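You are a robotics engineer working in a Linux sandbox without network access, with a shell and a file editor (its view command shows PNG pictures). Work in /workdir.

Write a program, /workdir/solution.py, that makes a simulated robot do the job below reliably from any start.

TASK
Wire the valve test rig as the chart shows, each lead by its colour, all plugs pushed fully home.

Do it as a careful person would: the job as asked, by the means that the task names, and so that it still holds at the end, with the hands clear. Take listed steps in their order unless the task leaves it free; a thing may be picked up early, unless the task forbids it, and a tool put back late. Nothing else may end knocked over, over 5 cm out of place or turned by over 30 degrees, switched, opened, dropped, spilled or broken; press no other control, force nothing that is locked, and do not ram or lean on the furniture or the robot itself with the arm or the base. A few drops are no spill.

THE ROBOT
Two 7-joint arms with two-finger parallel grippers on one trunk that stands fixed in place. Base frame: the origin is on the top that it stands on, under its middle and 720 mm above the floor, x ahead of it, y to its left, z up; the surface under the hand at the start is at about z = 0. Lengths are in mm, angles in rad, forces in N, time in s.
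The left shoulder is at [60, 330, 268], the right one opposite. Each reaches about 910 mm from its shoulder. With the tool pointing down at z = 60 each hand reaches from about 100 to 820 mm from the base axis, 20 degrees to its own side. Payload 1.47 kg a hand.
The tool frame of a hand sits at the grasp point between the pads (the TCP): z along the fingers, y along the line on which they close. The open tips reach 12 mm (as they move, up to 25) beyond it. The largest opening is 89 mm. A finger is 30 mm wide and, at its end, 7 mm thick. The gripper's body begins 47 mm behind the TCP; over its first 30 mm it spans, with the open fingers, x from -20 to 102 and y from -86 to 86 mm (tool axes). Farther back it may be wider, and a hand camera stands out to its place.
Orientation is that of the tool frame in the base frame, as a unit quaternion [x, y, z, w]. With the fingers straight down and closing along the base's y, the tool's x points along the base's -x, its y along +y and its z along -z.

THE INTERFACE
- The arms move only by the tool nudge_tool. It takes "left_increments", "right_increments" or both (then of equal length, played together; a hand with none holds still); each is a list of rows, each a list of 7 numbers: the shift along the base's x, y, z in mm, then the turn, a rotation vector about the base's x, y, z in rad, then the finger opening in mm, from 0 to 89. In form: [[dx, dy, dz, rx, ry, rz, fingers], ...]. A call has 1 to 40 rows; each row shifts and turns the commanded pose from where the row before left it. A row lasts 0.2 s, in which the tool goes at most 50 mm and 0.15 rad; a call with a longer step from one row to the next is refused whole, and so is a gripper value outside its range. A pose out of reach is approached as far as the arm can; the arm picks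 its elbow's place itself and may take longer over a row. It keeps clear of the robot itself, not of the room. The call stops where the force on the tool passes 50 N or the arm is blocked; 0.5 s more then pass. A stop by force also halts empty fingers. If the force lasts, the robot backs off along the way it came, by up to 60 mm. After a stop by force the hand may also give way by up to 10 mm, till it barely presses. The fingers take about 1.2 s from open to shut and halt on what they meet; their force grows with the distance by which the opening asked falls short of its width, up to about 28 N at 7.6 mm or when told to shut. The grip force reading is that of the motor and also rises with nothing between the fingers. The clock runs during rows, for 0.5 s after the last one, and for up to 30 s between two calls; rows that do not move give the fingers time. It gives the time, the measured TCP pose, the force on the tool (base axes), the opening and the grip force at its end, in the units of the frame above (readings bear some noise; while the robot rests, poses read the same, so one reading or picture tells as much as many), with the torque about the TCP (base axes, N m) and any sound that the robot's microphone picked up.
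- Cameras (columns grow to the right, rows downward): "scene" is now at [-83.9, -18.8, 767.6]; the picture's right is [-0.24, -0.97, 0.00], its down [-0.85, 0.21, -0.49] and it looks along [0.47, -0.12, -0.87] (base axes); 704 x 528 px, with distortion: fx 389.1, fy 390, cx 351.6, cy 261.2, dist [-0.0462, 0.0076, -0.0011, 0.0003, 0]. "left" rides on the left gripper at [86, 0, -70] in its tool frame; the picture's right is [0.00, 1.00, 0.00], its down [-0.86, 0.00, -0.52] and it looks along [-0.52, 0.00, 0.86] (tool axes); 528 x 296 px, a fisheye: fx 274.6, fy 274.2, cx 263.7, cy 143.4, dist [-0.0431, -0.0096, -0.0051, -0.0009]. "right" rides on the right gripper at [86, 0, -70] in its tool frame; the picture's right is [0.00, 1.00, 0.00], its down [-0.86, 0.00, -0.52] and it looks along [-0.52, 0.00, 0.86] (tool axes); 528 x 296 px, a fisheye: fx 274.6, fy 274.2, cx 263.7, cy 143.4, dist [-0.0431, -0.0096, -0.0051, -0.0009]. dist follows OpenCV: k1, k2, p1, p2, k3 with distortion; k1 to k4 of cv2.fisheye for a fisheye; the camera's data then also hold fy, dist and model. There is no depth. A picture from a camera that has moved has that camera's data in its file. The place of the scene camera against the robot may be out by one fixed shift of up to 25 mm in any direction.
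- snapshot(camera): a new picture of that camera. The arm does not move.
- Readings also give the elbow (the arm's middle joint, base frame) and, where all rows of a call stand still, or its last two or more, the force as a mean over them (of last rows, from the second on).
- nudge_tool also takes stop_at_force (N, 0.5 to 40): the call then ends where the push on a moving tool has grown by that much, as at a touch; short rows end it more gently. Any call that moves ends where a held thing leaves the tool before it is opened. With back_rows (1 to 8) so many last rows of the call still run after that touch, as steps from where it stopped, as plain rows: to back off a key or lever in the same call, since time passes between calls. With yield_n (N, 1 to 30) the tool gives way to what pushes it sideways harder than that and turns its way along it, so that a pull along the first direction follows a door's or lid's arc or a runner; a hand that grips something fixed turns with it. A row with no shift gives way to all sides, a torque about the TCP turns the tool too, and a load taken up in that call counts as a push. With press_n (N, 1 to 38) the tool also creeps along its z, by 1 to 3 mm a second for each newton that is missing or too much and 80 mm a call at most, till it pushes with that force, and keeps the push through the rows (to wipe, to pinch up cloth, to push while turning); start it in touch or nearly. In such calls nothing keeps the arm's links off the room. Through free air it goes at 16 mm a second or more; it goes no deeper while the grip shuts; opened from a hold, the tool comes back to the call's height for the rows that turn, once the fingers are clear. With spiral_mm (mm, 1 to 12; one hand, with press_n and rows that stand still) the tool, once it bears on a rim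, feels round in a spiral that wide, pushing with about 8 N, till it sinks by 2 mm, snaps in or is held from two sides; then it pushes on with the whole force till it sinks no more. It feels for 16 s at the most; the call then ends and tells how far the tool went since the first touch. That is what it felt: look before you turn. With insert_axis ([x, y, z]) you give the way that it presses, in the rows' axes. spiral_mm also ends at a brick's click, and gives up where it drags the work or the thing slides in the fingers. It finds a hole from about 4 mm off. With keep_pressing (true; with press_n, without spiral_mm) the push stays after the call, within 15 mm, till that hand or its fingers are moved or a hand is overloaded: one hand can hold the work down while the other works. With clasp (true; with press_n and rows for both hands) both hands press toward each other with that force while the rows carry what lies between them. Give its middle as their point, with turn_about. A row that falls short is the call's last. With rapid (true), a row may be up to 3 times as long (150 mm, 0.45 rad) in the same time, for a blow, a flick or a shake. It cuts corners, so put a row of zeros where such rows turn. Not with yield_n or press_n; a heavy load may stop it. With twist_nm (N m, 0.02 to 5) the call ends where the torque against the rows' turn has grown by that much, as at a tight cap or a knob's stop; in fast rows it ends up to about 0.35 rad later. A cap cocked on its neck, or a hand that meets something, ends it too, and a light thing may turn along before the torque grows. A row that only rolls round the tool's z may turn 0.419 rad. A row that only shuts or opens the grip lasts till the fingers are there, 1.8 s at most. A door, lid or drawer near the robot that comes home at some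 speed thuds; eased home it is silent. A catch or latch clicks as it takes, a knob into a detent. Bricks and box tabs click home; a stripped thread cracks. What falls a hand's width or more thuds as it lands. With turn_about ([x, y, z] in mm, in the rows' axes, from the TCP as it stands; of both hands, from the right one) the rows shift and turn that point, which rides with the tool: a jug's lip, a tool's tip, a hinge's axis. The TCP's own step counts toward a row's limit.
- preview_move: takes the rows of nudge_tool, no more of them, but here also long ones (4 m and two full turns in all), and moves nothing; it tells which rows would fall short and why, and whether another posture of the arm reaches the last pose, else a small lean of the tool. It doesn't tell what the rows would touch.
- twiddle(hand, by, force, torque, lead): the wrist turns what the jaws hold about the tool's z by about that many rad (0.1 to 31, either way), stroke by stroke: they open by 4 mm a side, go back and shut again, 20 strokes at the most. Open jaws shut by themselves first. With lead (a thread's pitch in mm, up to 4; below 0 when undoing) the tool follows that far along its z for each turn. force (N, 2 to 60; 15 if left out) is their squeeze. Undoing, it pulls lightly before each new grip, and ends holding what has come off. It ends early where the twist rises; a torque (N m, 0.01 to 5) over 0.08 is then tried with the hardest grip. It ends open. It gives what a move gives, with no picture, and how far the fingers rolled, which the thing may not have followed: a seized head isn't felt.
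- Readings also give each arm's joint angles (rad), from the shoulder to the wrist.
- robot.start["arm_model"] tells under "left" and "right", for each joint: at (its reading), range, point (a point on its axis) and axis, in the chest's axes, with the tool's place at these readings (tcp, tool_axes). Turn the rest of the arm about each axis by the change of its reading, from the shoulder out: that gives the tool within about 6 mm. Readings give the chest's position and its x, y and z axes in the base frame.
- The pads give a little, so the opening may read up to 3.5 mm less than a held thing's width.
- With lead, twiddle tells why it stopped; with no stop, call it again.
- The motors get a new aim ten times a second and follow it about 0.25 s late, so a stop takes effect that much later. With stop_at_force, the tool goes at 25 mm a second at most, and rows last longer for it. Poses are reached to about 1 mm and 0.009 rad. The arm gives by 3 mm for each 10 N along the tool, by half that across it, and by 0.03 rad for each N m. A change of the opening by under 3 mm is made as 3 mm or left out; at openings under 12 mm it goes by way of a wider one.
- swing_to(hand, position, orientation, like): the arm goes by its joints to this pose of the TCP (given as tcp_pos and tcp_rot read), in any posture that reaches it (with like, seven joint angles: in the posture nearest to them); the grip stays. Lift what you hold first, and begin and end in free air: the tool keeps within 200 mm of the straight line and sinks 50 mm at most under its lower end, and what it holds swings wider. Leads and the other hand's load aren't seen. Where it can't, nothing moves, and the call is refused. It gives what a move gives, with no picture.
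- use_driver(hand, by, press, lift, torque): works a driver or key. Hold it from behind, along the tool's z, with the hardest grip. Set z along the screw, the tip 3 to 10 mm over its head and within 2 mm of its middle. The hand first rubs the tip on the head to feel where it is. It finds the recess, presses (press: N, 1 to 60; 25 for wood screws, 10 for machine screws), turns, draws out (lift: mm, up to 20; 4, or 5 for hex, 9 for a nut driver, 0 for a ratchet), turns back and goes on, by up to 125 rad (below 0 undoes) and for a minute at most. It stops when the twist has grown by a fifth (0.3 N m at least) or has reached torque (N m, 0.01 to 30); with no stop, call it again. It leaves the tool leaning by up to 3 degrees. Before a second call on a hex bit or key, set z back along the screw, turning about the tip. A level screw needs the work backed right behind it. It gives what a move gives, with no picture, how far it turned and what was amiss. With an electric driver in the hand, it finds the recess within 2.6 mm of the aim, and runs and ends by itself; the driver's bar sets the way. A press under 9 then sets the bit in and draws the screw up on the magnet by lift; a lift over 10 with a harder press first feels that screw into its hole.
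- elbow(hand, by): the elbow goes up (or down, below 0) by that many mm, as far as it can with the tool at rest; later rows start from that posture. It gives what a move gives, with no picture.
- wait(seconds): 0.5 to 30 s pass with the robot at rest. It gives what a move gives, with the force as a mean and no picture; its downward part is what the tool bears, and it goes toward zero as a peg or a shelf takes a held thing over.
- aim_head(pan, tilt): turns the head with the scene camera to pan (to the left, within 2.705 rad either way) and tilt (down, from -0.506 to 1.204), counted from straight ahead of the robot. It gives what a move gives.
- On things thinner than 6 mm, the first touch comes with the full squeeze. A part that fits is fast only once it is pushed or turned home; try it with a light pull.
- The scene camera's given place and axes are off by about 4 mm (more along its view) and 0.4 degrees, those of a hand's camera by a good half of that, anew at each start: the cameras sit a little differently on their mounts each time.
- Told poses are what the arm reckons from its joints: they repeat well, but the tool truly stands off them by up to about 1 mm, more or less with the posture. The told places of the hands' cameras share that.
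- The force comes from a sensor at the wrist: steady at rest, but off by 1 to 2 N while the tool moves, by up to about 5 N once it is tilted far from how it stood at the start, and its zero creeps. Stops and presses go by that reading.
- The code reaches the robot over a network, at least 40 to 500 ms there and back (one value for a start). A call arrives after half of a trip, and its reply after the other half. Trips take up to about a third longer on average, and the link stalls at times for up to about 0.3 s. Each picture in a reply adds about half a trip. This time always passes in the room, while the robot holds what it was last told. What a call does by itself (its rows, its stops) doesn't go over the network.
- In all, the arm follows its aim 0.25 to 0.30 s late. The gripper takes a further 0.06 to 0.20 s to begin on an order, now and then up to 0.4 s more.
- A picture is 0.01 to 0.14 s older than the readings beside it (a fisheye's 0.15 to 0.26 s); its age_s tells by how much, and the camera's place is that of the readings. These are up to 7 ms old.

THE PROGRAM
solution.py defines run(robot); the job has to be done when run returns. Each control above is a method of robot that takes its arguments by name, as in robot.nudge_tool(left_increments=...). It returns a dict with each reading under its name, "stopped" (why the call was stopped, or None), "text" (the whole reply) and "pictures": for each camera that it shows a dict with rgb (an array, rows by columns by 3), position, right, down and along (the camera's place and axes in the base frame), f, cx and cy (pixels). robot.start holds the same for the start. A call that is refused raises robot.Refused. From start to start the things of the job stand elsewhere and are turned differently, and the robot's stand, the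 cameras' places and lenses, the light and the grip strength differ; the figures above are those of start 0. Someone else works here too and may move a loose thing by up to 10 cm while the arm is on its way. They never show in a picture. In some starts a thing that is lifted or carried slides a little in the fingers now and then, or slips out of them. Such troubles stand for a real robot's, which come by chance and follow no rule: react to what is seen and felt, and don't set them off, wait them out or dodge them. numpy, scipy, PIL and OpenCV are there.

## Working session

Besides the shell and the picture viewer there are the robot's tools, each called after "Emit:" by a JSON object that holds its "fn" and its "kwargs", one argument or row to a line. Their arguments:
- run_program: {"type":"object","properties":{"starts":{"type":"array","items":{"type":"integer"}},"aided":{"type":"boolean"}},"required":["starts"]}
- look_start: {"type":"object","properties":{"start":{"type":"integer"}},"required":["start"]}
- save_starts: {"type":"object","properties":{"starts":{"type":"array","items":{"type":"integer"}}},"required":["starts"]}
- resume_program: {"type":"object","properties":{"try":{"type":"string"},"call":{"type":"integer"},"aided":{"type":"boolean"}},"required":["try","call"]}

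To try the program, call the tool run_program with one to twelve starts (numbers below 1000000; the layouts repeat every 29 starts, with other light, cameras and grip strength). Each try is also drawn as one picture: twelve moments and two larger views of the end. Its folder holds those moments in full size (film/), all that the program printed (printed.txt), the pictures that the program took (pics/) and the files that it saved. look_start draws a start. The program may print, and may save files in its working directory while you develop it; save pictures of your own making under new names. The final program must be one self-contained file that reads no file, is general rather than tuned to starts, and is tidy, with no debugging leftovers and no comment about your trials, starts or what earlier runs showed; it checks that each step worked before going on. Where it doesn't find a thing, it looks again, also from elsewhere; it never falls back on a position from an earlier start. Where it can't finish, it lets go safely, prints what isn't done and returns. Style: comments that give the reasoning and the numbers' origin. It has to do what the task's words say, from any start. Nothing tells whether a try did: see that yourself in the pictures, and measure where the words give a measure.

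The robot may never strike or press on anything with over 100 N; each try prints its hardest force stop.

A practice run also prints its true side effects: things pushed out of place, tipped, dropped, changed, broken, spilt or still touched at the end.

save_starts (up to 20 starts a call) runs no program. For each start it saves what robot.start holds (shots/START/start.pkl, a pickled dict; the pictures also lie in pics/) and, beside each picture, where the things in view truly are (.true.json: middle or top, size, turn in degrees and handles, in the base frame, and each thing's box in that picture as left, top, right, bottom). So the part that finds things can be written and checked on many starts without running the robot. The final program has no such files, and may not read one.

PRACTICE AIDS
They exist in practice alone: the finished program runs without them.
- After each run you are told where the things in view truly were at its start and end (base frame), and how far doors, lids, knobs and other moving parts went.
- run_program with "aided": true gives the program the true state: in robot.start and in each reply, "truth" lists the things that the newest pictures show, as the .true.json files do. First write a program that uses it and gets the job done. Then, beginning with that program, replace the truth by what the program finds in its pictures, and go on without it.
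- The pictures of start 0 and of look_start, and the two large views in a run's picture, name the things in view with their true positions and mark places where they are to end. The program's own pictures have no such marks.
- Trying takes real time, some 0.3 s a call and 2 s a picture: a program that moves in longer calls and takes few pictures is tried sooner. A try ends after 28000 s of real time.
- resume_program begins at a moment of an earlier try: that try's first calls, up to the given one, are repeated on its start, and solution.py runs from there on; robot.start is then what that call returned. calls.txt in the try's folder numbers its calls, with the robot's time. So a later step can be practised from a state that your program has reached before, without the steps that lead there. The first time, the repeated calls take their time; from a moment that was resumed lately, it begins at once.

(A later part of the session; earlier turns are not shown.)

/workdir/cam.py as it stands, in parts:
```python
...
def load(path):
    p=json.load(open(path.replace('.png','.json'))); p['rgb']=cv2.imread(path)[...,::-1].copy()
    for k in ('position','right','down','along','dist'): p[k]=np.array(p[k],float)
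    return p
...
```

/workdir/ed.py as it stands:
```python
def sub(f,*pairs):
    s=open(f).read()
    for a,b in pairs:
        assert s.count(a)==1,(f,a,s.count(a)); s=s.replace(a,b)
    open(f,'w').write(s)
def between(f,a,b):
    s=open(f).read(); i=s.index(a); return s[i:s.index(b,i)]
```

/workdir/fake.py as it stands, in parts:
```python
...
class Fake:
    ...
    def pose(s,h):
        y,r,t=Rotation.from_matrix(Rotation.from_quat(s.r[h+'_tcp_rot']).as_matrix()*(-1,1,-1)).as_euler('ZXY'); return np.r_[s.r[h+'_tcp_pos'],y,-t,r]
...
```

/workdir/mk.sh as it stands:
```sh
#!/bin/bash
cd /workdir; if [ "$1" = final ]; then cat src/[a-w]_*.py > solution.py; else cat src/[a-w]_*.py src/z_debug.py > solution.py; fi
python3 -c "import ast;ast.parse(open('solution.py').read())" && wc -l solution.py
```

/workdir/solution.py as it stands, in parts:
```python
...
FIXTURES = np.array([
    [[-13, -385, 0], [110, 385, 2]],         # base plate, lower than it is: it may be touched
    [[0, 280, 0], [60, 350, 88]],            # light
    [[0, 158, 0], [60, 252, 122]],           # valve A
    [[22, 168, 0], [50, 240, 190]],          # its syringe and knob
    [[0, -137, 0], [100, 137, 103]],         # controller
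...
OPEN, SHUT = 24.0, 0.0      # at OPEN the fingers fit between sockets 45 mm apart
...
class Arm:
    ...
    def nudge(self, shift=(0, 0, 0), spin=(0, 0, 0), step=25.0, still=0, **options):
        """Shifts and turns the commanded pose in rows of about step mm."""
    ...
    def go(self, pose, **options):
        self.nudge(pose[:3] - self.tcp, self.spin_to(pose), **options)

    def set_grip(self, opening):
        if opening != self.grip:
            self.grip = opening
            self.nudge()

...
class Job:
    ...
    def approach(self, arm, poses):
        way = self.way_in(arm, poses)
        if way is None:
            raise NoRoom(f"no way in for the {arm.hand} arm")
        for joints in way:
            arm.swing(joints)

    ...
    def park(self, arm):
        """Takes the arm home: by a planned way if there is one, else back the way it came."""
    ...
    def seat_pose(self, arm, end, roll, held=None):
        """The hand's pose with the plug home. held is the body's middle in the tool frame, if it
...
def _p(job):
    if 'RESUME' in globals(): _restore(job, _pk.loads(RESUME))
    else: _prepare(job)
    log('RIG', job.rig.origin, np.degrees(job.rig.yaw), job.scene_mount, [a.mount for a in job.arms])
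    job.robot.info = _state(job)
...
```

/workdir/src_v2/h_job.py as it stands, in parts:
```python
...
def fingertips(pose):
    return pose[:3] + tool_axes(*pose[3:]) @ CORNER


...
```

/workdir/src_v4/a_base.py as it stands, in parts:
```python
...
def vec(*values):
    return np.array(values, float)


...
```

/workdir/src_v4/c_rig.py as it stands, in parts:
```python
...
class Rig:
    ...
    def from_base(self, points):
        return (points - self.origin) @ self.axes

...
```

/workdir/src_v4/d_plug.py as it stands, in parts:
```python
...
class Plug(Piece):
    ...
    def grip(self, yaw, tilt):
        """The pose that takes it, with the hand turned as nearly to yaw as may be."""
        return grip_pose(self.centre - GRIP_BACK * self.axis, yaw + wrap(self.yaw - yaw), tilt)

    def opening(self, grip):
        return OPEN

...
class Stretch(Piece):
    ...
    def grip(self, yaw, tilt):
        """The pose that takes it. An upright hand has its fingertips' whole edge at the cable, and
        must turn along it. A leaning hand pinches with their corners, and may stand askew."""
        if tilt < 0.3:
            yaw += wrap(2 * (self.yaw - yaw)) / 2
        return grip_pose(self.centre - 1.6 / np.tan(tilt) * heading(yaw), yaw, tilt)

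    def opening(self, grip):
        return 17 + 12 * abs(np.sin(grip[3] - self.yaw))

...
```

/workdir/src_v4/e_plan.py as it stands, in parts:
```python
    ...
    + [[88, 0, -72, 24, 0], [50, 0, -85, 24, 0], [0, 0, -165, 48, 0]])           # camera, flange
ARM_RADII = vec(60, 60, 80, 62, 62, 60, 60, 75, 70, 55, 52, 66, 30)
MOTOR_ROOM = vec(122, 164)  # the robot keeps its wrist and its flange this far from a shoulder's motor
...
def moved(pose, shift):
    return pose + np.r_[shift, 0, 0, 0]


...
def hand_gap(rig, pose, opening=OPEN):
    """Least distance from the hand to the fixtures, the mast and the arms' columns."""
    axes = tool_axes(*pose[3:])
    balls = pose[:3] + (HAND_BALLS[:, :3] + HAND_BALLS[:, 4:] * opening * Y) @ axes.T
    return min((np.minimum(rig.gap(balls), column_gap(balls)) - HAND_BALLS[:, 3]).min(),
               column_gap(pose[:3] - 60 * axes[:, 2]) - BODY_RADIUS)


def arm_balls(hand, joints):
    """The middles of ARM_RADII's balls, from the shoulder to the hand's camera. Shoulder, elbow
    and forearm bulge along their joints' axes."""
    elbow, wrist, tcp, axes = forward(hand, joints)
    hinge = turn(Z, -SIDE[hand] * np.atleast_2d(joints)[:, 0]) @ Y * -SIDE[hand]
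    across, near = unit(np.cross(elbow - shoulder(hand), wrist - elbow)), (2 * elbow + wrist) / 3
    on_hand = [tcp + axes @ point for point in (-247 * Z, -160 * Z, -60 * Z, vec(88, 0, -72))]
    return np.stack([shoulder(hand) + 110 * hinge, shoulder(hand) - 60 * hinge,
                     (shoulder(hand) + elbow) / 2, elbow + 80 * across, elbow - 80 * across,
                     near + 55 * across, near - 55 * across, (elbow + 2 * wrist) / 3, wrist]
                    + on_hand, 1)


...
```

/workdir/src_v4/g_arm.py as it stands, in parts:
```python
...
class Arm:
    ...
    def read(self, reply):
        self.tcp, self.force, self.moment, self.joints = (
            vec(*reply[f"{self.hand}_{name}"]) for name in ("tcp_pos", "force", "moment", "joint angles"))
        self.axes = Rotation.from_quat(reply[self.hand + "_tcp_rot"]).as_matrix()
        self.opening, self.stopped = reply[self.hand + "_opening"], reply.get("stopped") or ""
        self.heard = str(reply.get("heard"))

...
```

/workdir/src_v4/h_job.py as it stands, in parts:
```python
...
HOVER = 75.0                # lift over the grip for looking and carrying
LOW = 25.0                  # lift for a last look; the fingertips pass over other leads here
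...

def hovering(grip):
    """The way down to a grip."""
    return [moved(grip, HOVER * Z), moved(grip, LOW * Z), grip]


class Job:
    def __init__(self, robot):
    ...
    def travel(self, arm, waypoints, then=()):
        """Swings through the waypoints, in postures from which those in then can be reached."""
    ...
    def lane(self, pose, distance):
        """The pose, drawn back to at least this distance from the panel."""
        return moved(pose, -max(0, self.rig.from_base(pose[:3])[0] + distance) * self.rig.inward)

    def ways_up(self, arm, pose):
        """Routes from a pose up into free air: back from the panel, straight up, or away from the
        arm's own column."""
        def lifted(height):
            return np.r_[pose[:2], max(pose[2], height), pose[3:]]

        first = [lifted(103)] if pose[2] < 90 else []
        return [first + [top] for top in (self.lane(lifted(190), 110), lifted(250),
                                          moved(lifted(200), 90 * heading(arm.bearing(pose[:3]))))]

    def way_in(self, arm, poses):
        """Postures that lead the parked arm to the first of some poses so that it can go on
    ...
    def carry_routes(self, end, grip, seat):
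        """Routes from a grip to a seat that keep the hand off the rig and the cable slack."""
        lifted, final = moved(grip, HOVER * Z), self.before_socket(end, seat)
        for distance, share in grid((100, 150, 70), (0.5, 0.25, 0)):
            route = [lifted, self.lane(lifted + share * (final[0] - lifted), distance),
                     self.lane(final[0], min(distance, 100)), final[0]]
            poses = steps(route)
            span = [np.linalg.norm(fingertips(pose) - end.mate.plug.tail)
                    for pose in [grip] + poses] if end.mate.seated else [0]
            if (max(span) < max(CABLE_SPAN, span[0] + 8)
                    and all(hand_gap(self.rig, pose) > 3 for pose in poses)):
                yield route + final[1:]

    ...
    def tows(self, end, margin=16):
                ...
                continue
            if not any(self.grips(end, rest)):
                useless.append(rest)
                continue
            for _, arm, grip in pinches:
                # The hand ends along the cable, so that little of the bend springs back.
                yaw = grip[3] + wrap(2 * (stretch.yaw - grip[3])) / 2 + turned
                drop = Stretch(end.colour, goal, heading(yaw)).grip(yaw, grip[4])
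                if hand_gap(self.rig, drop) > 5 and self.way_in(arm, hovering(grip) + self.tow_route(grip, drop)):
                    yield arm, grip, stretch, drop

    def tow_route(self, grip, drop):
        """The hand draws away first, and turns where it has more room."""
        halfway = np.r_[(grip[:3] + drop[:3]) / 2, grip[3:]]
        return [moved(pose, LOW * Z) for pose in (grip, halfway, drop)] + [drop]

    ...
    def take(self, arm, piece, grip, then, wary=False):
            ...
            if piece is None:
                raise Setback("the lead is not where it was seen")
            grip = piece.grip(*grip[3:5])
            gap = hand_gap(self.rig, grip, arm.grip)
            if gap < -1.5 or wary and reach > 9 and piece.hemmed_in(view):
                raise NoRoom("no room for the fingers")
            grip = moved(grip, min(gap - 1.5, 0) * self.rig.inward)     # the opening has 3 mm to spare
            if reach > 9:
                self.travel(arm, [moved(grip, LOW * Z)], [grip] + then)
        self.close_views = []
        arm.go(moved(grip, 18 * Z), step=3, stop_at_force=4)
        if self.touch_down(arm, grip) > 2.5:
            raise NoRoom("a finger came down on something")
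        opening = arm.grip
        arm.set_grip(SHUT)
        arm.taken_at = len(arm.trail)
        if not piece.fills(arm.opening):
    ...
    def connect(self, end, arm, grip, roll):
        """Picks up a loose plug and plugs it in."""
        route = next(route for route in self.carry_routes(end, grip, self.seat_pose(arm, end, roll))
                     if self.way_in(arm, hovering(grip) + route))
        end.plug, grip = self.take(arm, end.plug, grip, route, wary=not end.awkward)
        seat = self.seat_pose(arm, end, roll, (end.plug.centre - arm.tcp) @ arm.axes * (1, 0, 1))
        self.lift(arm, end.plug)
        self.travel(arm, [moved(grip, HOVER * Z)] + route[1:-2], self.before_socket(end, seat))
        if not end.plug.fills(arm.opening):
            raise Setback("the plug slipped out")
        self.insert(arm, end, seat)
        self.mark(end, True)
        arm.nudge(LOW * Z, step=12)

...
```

```bash
cd /workdir && cat > e1.py <<'EOF'
exec(open('ed.py').read())
f='src/h_job.py'
sub(f,('''def hovering(grip):
    """The way down to a grip."""
    return [moved(grip, HOVER * Z), moved(grip, LOW * Z), grip]


''',''),
('''    def ways_up(self, arm, pose):''','''    def raised(self, pose, height):
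        """A pose above another. A swing bows by up to 8 mm, so near the panel it leans away."""
        near = self.rig.from_base(pose[:3])[0] > -130
        return moved(pose, height * (Z - 0.2 * near * self.rig.inward))

    def hovering(self, grip):
        """The way down to a grip."""
        return [self.raised(grip, HOVER), self.raised(grip, LOW), grip]

    def ways_up(self, arm, pose):'''),
('''        first = [lifted(103)] if pose[2] < 90 else []
        return [first + [top] for top in (self.lane(lifted(190), 110), lifted(250),
''','''        first = [self.lane(self.raised(pose, 103 - pose[2]), 35)] if pose[2] < 90 else []
        return [first + [top] for top in (self.lane(lifted(190), 110), self.lane(lifted(250), 60),
'''),
('lifted, final = moved(grip, HOVER * Z), self','lifted, final = self.raised(grip, HOVER), self'),
('self.travel(arm, [moved(grip, LOW * Z)], [grip] + then)','self.travel(arm, [self.raised(grip, LOW)], [grip] + then)'),
('self.travel(arm, [moved(grip, HOVER * Z)] + route[1:-2]','self.travel(arm, [self.raised(grip, HOVER)] + route[1:-2]'),
('''        return [moved(pose, LOW * Z) for pose in (grip, halfway, drop)] + [drop]''','''        return [self.raised(pose, LOW) for pose in (grip, halfway, drop)] + [drop]'''),
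)
s=open(f).read()
import re
s=re.sub(r'(?<![\w.])(?<!def )hovering\(grip\)','self.hovering(grip)',s)
open(f,'w').write(s)
sub(f,('''                if hand_gap(self.rig, grip, stretch.opening(grip)) > 2.5 and self.way_in(arm, self.hovering(grip)):
''','''                if (hand_gap(self.rig, grip, stretch.opening(grip)) > 2.5
                        and self.way_in(arm, self.hovering(grip))):
'''),
('''                if hand_gap(self.rig, drop) > 5 and self.way_in(arm, self.hovering(grip) + self.tow_route(grip, drop)):
''','''                if hand_gap(self.rig, drop) > 5 and self.way_in(
                        arm, self.hovering(grip) + self.tow_route(grip, drop)):
'''))
sub('src/e_plan.py',('55, 52, 66, 30)','55, 52, 66, 30, 34)'),
("from the shoulder to the hand's camera. Shoulder, elbow\n    and forearm bulge","from the shoulder to the fingertips. Shoulder, elbow\n    and forearm bulge"),
('vec(88, 0, -72))]','vec(88, 0, -72), 5 * Z)]'))
EOF
python e1.py && ./mk.sh && cat fake.py | head -60; nproc
```

```text
1658 solution.py
# kinematic stand-in with elastic ropes, for checking the planning logic
import os; os.environ['OMP_NUM_THREADS']=os.environ['OPENBLAS_NUM_THREADS']='1'
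exec(open('dev.py').read())
LAY=pickle.load(open('layouts.pkl','rb'))
TRUE=pickle.load(open('leads29.pkl','rb'))
STIFF=float(os.environ.get('STIFF',500))
class Rope:
    """nodes 10 mm apart from plug front to plug front; 4 rigid links at each end"""
    def __init__(s,P):
        s.P=P[:,:2].copy(); d=np.diff(s.P,axis=0); s.L=np.linalg.norm(d,axis=1); s.k0=np.diff(np.unwrap(np.arctan2(d[:,1],d[:,0]))); s.n=len(P)
        s.kb=np.full(s.n-2,STIFF); s.kb[:4]=s.kb[-4:]=1e6; s.mu=np.ones(s.n); s.mu[:3]=s.mu[-3:]=5; s.fix={}
    def solve(s,fix,air=0):
        """fix: link -> (first node place, angle)"""
        fix={**s.fix,**fix}; P0=s.P.copy(); d=np.diff(P0,axis=0); x=np.r_[P0[0],np.unwrap(np.arctan2(d[:,1],d[:,0]))]; n=s.n; T=np.tril(np.ones((n,n-1)),-1); D=np.diff(np.eye(n+1)[2:],axis=0)
        mu=s.mu.copy()
        for k in fix: mu[abs(np.arange(n)-k)*10<(60 if k in s.fix else air)]*=0.05
        for it in range(14):
            a=x[2:]; P=x[:2]+T@(s.L[:,None]*np.c_[np.cos(a),np.sin(a)])
            Jx=np.c_[np.ones(n),np.zeros(n),T*(-s.L*np.sin(a))]; Jy=np.c_[np.zeros(n),np.ones(n),T*(s.L*np.cos(a))]
            r=P-P0; w=mu/np.maximum(np.linalg.norm(r,axis=1),0.3 if it else 5)
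            H=D.T@(s.kb[:,None]*10*D)+Jx.T@(w[:,None]*Jx)+Jy.T@(w[:,None]*Jy); g=D.T@(s.kb*10*(np.diff(a)-s.k0))+Jx.T@(w*r[:,0])+Jy.T@(w*r[:,1])
            for k,(p,ang) in fix.items():
                H+=100*(np.outer(Jx[k],Jx[k])+np.outer(Jy[k],Jy[k])); g+=100*(Jx[k]*(P[k,0]-p[0])+Jy[k]*(P[k,1]-p[1])); H[k+2,k+2]+=1e6; g[k+2]+=1e6*wrap(a[k]-ang)
            st=np.linalg.solve(H+1e-3*np.eye(n+1),g); x=x-st*min(1,0.3/max(abs(st[2:]).max(),1e-9))
        a=x[2:]; s.P=x[:2]+T@(s.L[:,None]*np.c_[np.cos(a),np.sin(a)])
    def plug(s,port,colour):
        P=s.P[::-1] if port else s.P; ax=np.r_[unit(P[0]-P[3]),0]; return Plug(colour,np.r_[P[0],RADIUS[colour]]-14*ax,ax)
    def dense(s): return np.c_[np.linspace(s.P[:-1],s.P[1:],5).reshape(-1,2),np.full(5*(s.n-1),3)]
class Fake:
    class Refused(Exception): pass
    def __init__(s,start): s.start=start; s.r=dict(start); s.held=None; s.calls=0
    def pose(s,h):
        y,r,t=Rotation.from_matrix(Rotation.from_quat(s.r[h+'_tcp_rot']).as_matrix()*(-1,1,-1)).as_euler('ZXY'); return np.r_[s.r[h+'_tcp_pos'],y,-t,r]
    def set(s,h,p,R,q):
        old=s.pose(h); s.r.update({h+'_tcp_pos':p,h+'_tcp_rot':Rotation.from_matrix(R).as_quat(),h+'_joint angles':q}); new=s.pose(h); new[3]=old[3]+wrap(new[3]-old[3]); s.calls+=1
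        if s.held and s.held[0]==h:
            _,rope,k,off,ang=s.held
            for t in np.linspace(0,1,int(max(np.linalg.norm((new-old)[:2])/15,abs(new-old)[3]/.15))+2)[1:]:
                p=old+t*(new-old); f=fingertips(p); rope.solve({k:((f+turn(Z,p[3])@off)[:2],p[3]+ang)},air=1.2*f[2]+30*(f[2]>5))
        return dict(s.r)
    def swing_to(s,hand,position,orientation,like): return s.set(hand,vec(*position),Rotation.from_quat(orientation).as_matrix(),vec(*like))
    def nudge_tool(s,**kw):
        h='left' if 'left_increments' in kw else 'right'; rows=np.array(kw[h+'_increments']); d=rows.sum(0); g=rows[-1,6]; job=s.job
        p=vec(*s.r[h+'_tcp_pos'])+d[:3]; R=Rotation.from_rotvec(d[3:6]).as_matrix()@Rotation.from_quat(s.r[h+'_tcp_rot']).as_matrix(); p[2]-=min((p+R@CORNER)[2],0); q=vec(*s.r[h+'_joint angles'])
        if abs(d[:6]).max()>0:
            Q=postures(h,p,R,0.02); c=np.abs(Q-q).sum(1)
            if len(Q) and c.min()<2.5: q=Q[c.argmin()]
            else: job.story.append('!unreachable')
        s.set(h,p,R,q)
        if g>0:
            s.r[h+'_opening']=g
            if s.held and s.held[0]==h:
                rope=s.held[1]; s.held=None; e=job.cur
                if job.act=='connect' and s.r[h+'_tcp_pos'][2]>45: k=rope.n-2 if e.at_port else 0; a=job.rig.socket(e.name)[:2]; rope.fix[k]=(a-(rope.L[-1],0),0) if e.at_port else (a,np.pi)
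                rope.solve({})
        elif not s.held:
            e=job.cur; rope=job.ropes[e]; P=s.pose(h); f=fingertips(P); k=np.linalg.norm(rope.P[:-1]-(f+(10 if P[4]<.3 else 0)*heading(P[3]))[:2],axis=1).argmin(); d=rope.P[k+1]-rope.P[k]
            a=np.arctan2(d[1],d[0])-P[3]; s.held=(h,rope,k,np.r_[rope.P[k]-f[:2],0]@turn(Z,P[3]),np.pi*np.round(a/np.pi)); s.r[h+'_opening']=2*RADIUS[e.colour] if job.act=='connect' or job.body else 3
        return dict(s.r)
def make(seed):
2
```

```bash
cd /workdir && (python fake.py $(seq 0 14) > f1.txt 2>&1 &) ; (python fake.py $(seq 15 28) > f2.txt 2>&1 &) ; cat dev.py; grep -l RESUME *.py *.sh; grep -n "^SURVEY" runs/026_start22/log.txt | tail -3; sed -n 60,100p fake.py
```

```text
import pickle,glob,json,sys,time
for f in sorted(glob.glob('/workdir/src/[a-w]_*.py')): exec(compile(open(f).read(),f,'exec'))
np.set_printoptions(precision=2,suppress=True,linewidth=190)
def hand_of(r,h): return np.array(r[h+'_tcp_pos']),Rotation.from_quat(r[h+'_tcp_rot']).as_matrix(),r[h+'_opening']
def load12(s):
    D=pickle.load(open(f'/workdir/runs/012_start{s}/views.pkl','rb')); st=pickle.load(open(f'/workdir/shots/{s}/start.pkl','rb'))
    M={'scene':np.zeros(3)}
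    for h in HANDS:
        M[h]=calibrate_mount([View(st['pictures'][h],hand=hand_of(st,h))]+[View(v['pic'],hand=hand_of(v['r'],h)) for v in D if v['cam']==h and v['tag']=='park'])
    V={(v['tag'],v['cam']):View(v['pic'],M[v['cam']],None if v['cam']=='scene' else hand_of(v['r'],v['cam'])) for v in D}
    T={(t['name'].split()[0],tuple(t['centre'])) for v in D for t in v['truth'] if 'plug' in t['name']}
    return V,M,T
def painted(v):
    p=v.paint
    im=p['red'][...,None]*vec(255,0,0)+p['teal'][...,None]*vec(0,200,255)+p['yellow'][...,None]*vec(255,255,0)+p['black'][...,None]*vec(255,255,255)+p['mat'][...,None]*vec(0,60,0)+(1-v.clear)[...,None]*vec(70,0,70)
    return np.clip(im,0,255).astype('u1')
def save(name,im): cv2.imwrite('/workdir/v/'+name,np.ascontiguousarray(im[...,::-1]))
def load_run(d):
    M=pickle.load(open(d+'/meta.pkl','rb')); fs=[f for f in sorted(glob.glob(d+'/pics/*.png'),key=lambda f:int(f.split('/')[-1].split('_')[0])) if '/000_' not in f]
    info=M['info']; out={}
    for m,f in zip(M['meta'],fs):
        assert f.endswith(m['cam']+'.png'),(f,m['cam'])
        m['file']=f; out[m['n']]=m
    def view(n):
        m=out[n]; pic=dict(m['pic'],rgb=cv2.imread(m['file'])[...,::-1].copy())
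        return View(pic,info[m['cam']],None if m['cam']=='scene' else hand_of(m['r'],m['cam']))
    return Rig(*info['rig']),out,view
def bright(im,g=.7): im=np.array(im,float); return (255*np.clip(im/np.percentile(im,99.7),0,1)**g).astype('u1')
def tile(ims,cols):
    ims=list(ims)
    while len(ims)%cols: ims.append(np.zeros_like(ims[0]))
    return np.vstack([np.hstack(ims[i:i+cols]) for i in range(0,len(ims),cols)])
def label(im,t): im=np.ascontiguousarray(im); cv2.putText(im,str(t),(3,13),0,.45,(255,255,0),1,cv2.LINE_AA); return im
def log_states(d):
    """(n, who, hand, pose, joints, other joints, line) of each motion"""
    import re
    out=[]; last={}
    for l in open(d+'/log.txt'):
        m=re.match(r'(\d+) t\d+ (\S+) ([lr]) .*-> \[([^\]]*)\] \[([^\]]*)\].* q4 (\S+) q7 (\S+)',l)
        if not m or 'aim_h' in l: continue
        h=HANDS[m[3]=='r']; p=np.array(m[4].split(),float); e=np.radians(np.array(m[5].split(),float)); pose=np.r_[p,e[0],-e[2],e[1]]
        Q=postures(h,p,tool_axes(*pose[3:]),0.01); Q=Q[abs(Q[:,4])<2.2]
        if not len(Q): continue
        c=abs(Q[:,6]-float(m[7]))+abs(Q[:,3]-float(m[6]))+(0.02*abs(Q-last[h]).sum(1) if h in last else 0.02*abs(Q[:,[0,2,4]]).sum(1)); last[h]=Q[c.argmin()]
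        out.append((int(m[1]),m[2],h,pose,last[h],last.get(HANDS[h=='left']),l))
    return out
class Stub:
    class Refused(Exception): pass
def restore(d,n):
    """the job of a run just after its survey at call n"""
    M=pickle.load(open(d+'/meta.pkl','rb')); st=M['states'][n]; rig,P,view=load_run(d)
    rb=Stub(); rb.start=pickle.load(open('/workdir/shots/0/start.pkl','rb')); job=Job(rb); job.rig,job.scene_mount=Rig(*st['rig']),st['scene']
    for e,x in zip(job.ends,st['ends']):
        vars(e).update({k:v for k,v in x.items() if k in vars(e)}); e.plug=x['plug'] and Plug(*x['plug'])
    job.rig.boxes=np.array([*FIXTURES,*(e.box for e in job.ends if e.seated)])
    for a,k in zip(job.arms,(2,3)):
        a.read({**rb.start,**P[n+2*k-1]['r']}); a.mount=st[a.hand]; a.grip=OPEN; a.aim_error=st['aim'][k-2]; a.home=st['home'][k-2]
    job.table=Table(job.rig,[view(n+k) for k in (1,3,5)])
    for c in RADIUS: match_plugs(job.table,[e for e in job.ends if e.colour==c])
    return job
def end_of(job,name): return [e for e in job.ends if e.name==name][0]
def top_view(rig,v,x0=-330,x1=20,y0=-560,y1=560,s=2):
    P=rig.to_base(grid(np.arange(x1,x0,-s),np.arange(y1,y0,-s),[3])); im=sample(np.asarray(v.picture['rgb']),v.project(P)); return im.reshape(len(np.arange(x1,x0,-s)),-1,3)
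def story(d,upto=10**6,pick=None,cols=2,name='a.png'):
    rig,M,view=load_run(d); L=[l for l in open(d+'/log.txt') if l.startswith(('SURVEY','DO'))]; ims=[]
    for l,nx in zip(L,L[1:]+['']):
        if l.startswith('SURVEY') and int(l.split()[1])<=upto:
            n=int(l.split()[1]); ims.append(label(bright(top_view(rig,view(n+1))),f"{n} "+(nx.split(' socket')[0].split(' ',2)[2] if nx.startswith('DO') else '')))
    save(name,tile(ims if pick is None else [ims[k] for k in pick],cols))
solution.py
915:SURVEY 854 VBDRIVE:(-158,-158,-107|0.71)
948:SURVEY 885 VBDRIVE:(-200,-45,-113|0.73)
1003:SURVEY 938
def make(seed):
    rnd=np.random.RandomState(seed); x,y,_=LAY[seed%29]; rig=Rig(x,y)
    rb=Fake(pickle.load(open(f'shots/{seed%29}/start.pkl','rb'))); job=Job(rb); job.rig=rig; rb.job=job
    rows={'HEAT A':(-55,235),'LIGHT':(-125,240),'DRIVE A':(-225,220),'TRIGGER':(-70,-240),'DRIVE B':(-145,-250),'HEAT B':(-205,-215)}
    job.ropes={}
    for e in job.ends:
        if e.at_port: continue
        while True:
            c=vec(*rows[e.name])+rnd.uniform(-1,1,2)*(40,55); a=np.sign(c[1])*np.pi/2+rnd.uniform(-.28,.28); true=seed<58 and e.name in TRUE[seed%29]
            if true: p0,p1=TRUE[seed%29][e.name]; c=(p0+p1)/2; a=np.arctan2(*(p1-p0)[::-1])
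            s=np.linspace(-156,156,35); u=vec(np.cos(a),np.sin(a)); w=vec(-u[1],u[0])
            p=c+s[:,None]*u+(rnd.choice([-1,1])*16*np.sin(s/156*2*np.pi)*np.cos(s/156*np.pi/2))[:,None]*w
            p=np.vstack([p[0]-np.arange(4,0,-1)[:,None]*9.5*u,p,p[-1]+np.arange(1,5)[:,None]*9.5*u]); P=rig.to_base(np.c_[p,0*p[:,0]+3])
            if true or rig.gap(P).min()>14 and min(np.linalg.norm((P-shoulder(h))[:,:2],axis=1).min() for h in HANDS)>85 and abs(p[:,1]).max()<540: break
        job.ropes[e]=job.ropes[e.mate]=Rope(P)
    return job
plug_of=lambda job,e:job.ropes[e].plug(e.at_port,e.colour)
Arm.look=lambda a:a.robot.job
def _push(job,arm,seat,pin): arm.go(seat); return pin,True
Job.push=_push; Job.inspect=lambda j:None
Plug.find_again=lambda p,job,reach:plug_of(job,job.cur)
def _fa(st,job,reach):
    P=job.ropes[job.cur].dense(); k=np.linalg.norm(P-st.centre,axis=1).argmin(); return Stretch(st.colour,st.centre,st.axis)
Stretch.find_again=_fa
def _hem(piece,job):
    e=job.cur; L=(np.concatenate([r.dense() for o,r in job.ropes.items() if r is not job.ropes[e]])-piece.centre)@turn(Z,piece.yaw)
    return ((L[:,0]>-21)&(L[:,0]<6)&(abs(L[:,1])<20)).any() or ((L[:,0]>0)&(L[:,0]<14+PIN[e.colour])&(abs(L[:,1])<4)).any()
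Plug.hemmed_in=_hem
def _survey(job,more=()):
    job.table=T=Table(job.rig,[])
    for c in RADIUS:
        m=np.zeros(len(T.spots))
        for e,r in job.ropes.items():
            if e.colour==c:
                for d in grid((-2,2),(-2,2),[0]): m[T.index(r.dense()+d)]=1
                if not e.seated:
                    p=plug_of(job,e); m[T.index(p.centre+grid(np.arange(-14,15,2),np.arange(-7,8,2),[0])@turn(Z,p.yaw).T)]=1
        T.covers[c]=m
    for e in job.ends:
        if not e.seated:
            p=plug_of(job,e); e.awkward&=e.plug is not None and np.linalg.norm(p.centre-e.plug.centre)<12; e.plug,e.loose=p,True
```

```bash
cd /workdir && cat > mkresume.py <<'EOF'
import pickle,sys
st=pickle.load(open(f'runs/{sys.argv[1]}/meta.pkl','rb'))['states'][int(sys.argv[2])]
open('solution.py','a').write(f"\nRESUME = {pickle.dumps(st)!r}\n")
EOF
./mk.sh && python mkresume.py 026_start22 938 && cat >> solution.py <<'EOF'
def _p2(job):
    _p(job)
    for name, out, k in (("HEAT A", 6, 0), ("DRIVE B", 9, 1), ("CAMERA TRIGGER", 5, 1)):
        end = [e for e in job.ends if e.name == name][0]; arm = job.arms[k]
        job.rig.boxes = np.array([*FIXTURES, *(e.box for e in job.ends if e is not end)])
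        seat = job.seat_pose(arm, end, 0)
        arm.set_grip(OPEN); job.approach(arm, [job.raised(seat, 45), seat]); arm.go(seat, step=5); arm.set_grip(SHUT)
        for _ in range(20):
            arm.nudge(-2.5 * job.rig.inward, still=2)
            if (seat[:3] - arm.tcp) @ job.rig.inward > out: break
        arm.set_grip(OPEN); arm.nudge(LOW * Z, step=12); job.park(arm)
Job.prepare = _p2
EOF
cat f1.txt f2.txt | cut -c1-150
```

```text
1658 solution.py
0 [ 423 -138] OK 15 c370 5s/1s tBL:HA(-59,86,-93|b18 t0.6 s-0.3 d40) tBR:VBH(-253,-273,-112|b18 t0.6 s0.0 d25) !unreachable
15 [ 423 -138] OK 19 c406 5s/1s tBL:T(-62,-43,92|b18 t0.6 s0.3 d24) !no room for  tL:HA(-88,102,-91|b25 t0.1 s0.0 d69) tBR:VBH(-248,-276,-114|b18 t0.1
```

Emit:
{"fn": "resume_program", "kwargs": {
  "try": "026_start22",
  "call": 938,
  "aided": true
}}

```text
start 22: the program ran to its end; ended at 1684 s after 324 calls; force stops 0; side effects: none; picture: runs/027_start22/film.png
truly, at the start (base frame, mm): black lead middle [172.0, -187.0, 3.0]; black plug middle [193.0, 2.0, 8.0], turned 0.0 degrees; black plug middle [166.0, -374.0, 8.0], turned 78.0 degrees; black lead middle [167.0, 127.0, 3.0]; black plug middle [150.0, -60.0, 8.0], turned 161.0 degrees; black plug middle [182.0, 316.0, 8.0], turned 167.0 degrees; red lead middle [383.0, 166.0, 3.0]; red plug middle [393.0, -12.0, 7.0], turned 166.0 degrees; red plug middle [370.0, 344.0, 7.0], turned 171.0 degrees; red lead middle [205.0, -270.0, 3.0]; red plug middle [194.0, -92.0, 7.0], turned 63.0 degrees; red plug middle [215.0, -448.0, 7.0], turned 43.0 degrees; teal lead middle [389.0, 283.0, 4.0]; teal plug middle [376.0, 105.0, 7.0], turned 90.0 degrees; teal plug middle [374.0, 462.0, 7.0], turned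 179.0 degrees; yellow lead middle [340.0, -195.0, 3.0]
truly, at the end (base frame, mm): black lead middle [318.0, -189.0, 33.0]; black plug middle [419.0, -106.0, 40.0], turned 96.0 degrees; black plug middle [419.0, -265.0, 40.0], turned 95.0 degrees; black lead middle [326.0, 87.0, 25.0]; black plug middle [419.0, -15.0, 40.0], turned 105.0 degrees; black plug middle [419.0, 189.0, 40.0], turned -87.0 degrees; red lead middle [333.0, 118.0, 28.0]; red plug middle [409.0, 75.0, 40.0], turned -91.0 degrees; red plug middle [409.0, 144.0, 40.0], turned -90.0 degrees; red lead middle [322.0, -151.0, 27.0]; red plug middle [409.0, -61.0, 40.0], turned -76.0 degrees; red plug middle [409.0, -221.0, 40.0], turned -90.0 degrees; teal lead middle [365.0, 143.0, 33.0]; teal plug middle [411.0, 30.0, 40.0], turned 89.0 degrees; teal plug middle [411.0, 276.0, 40.0], turned -86.0 degrees; yellow lead middle [341.0, -241.0, 22.0]
Not known to be home: DRIVE B
```

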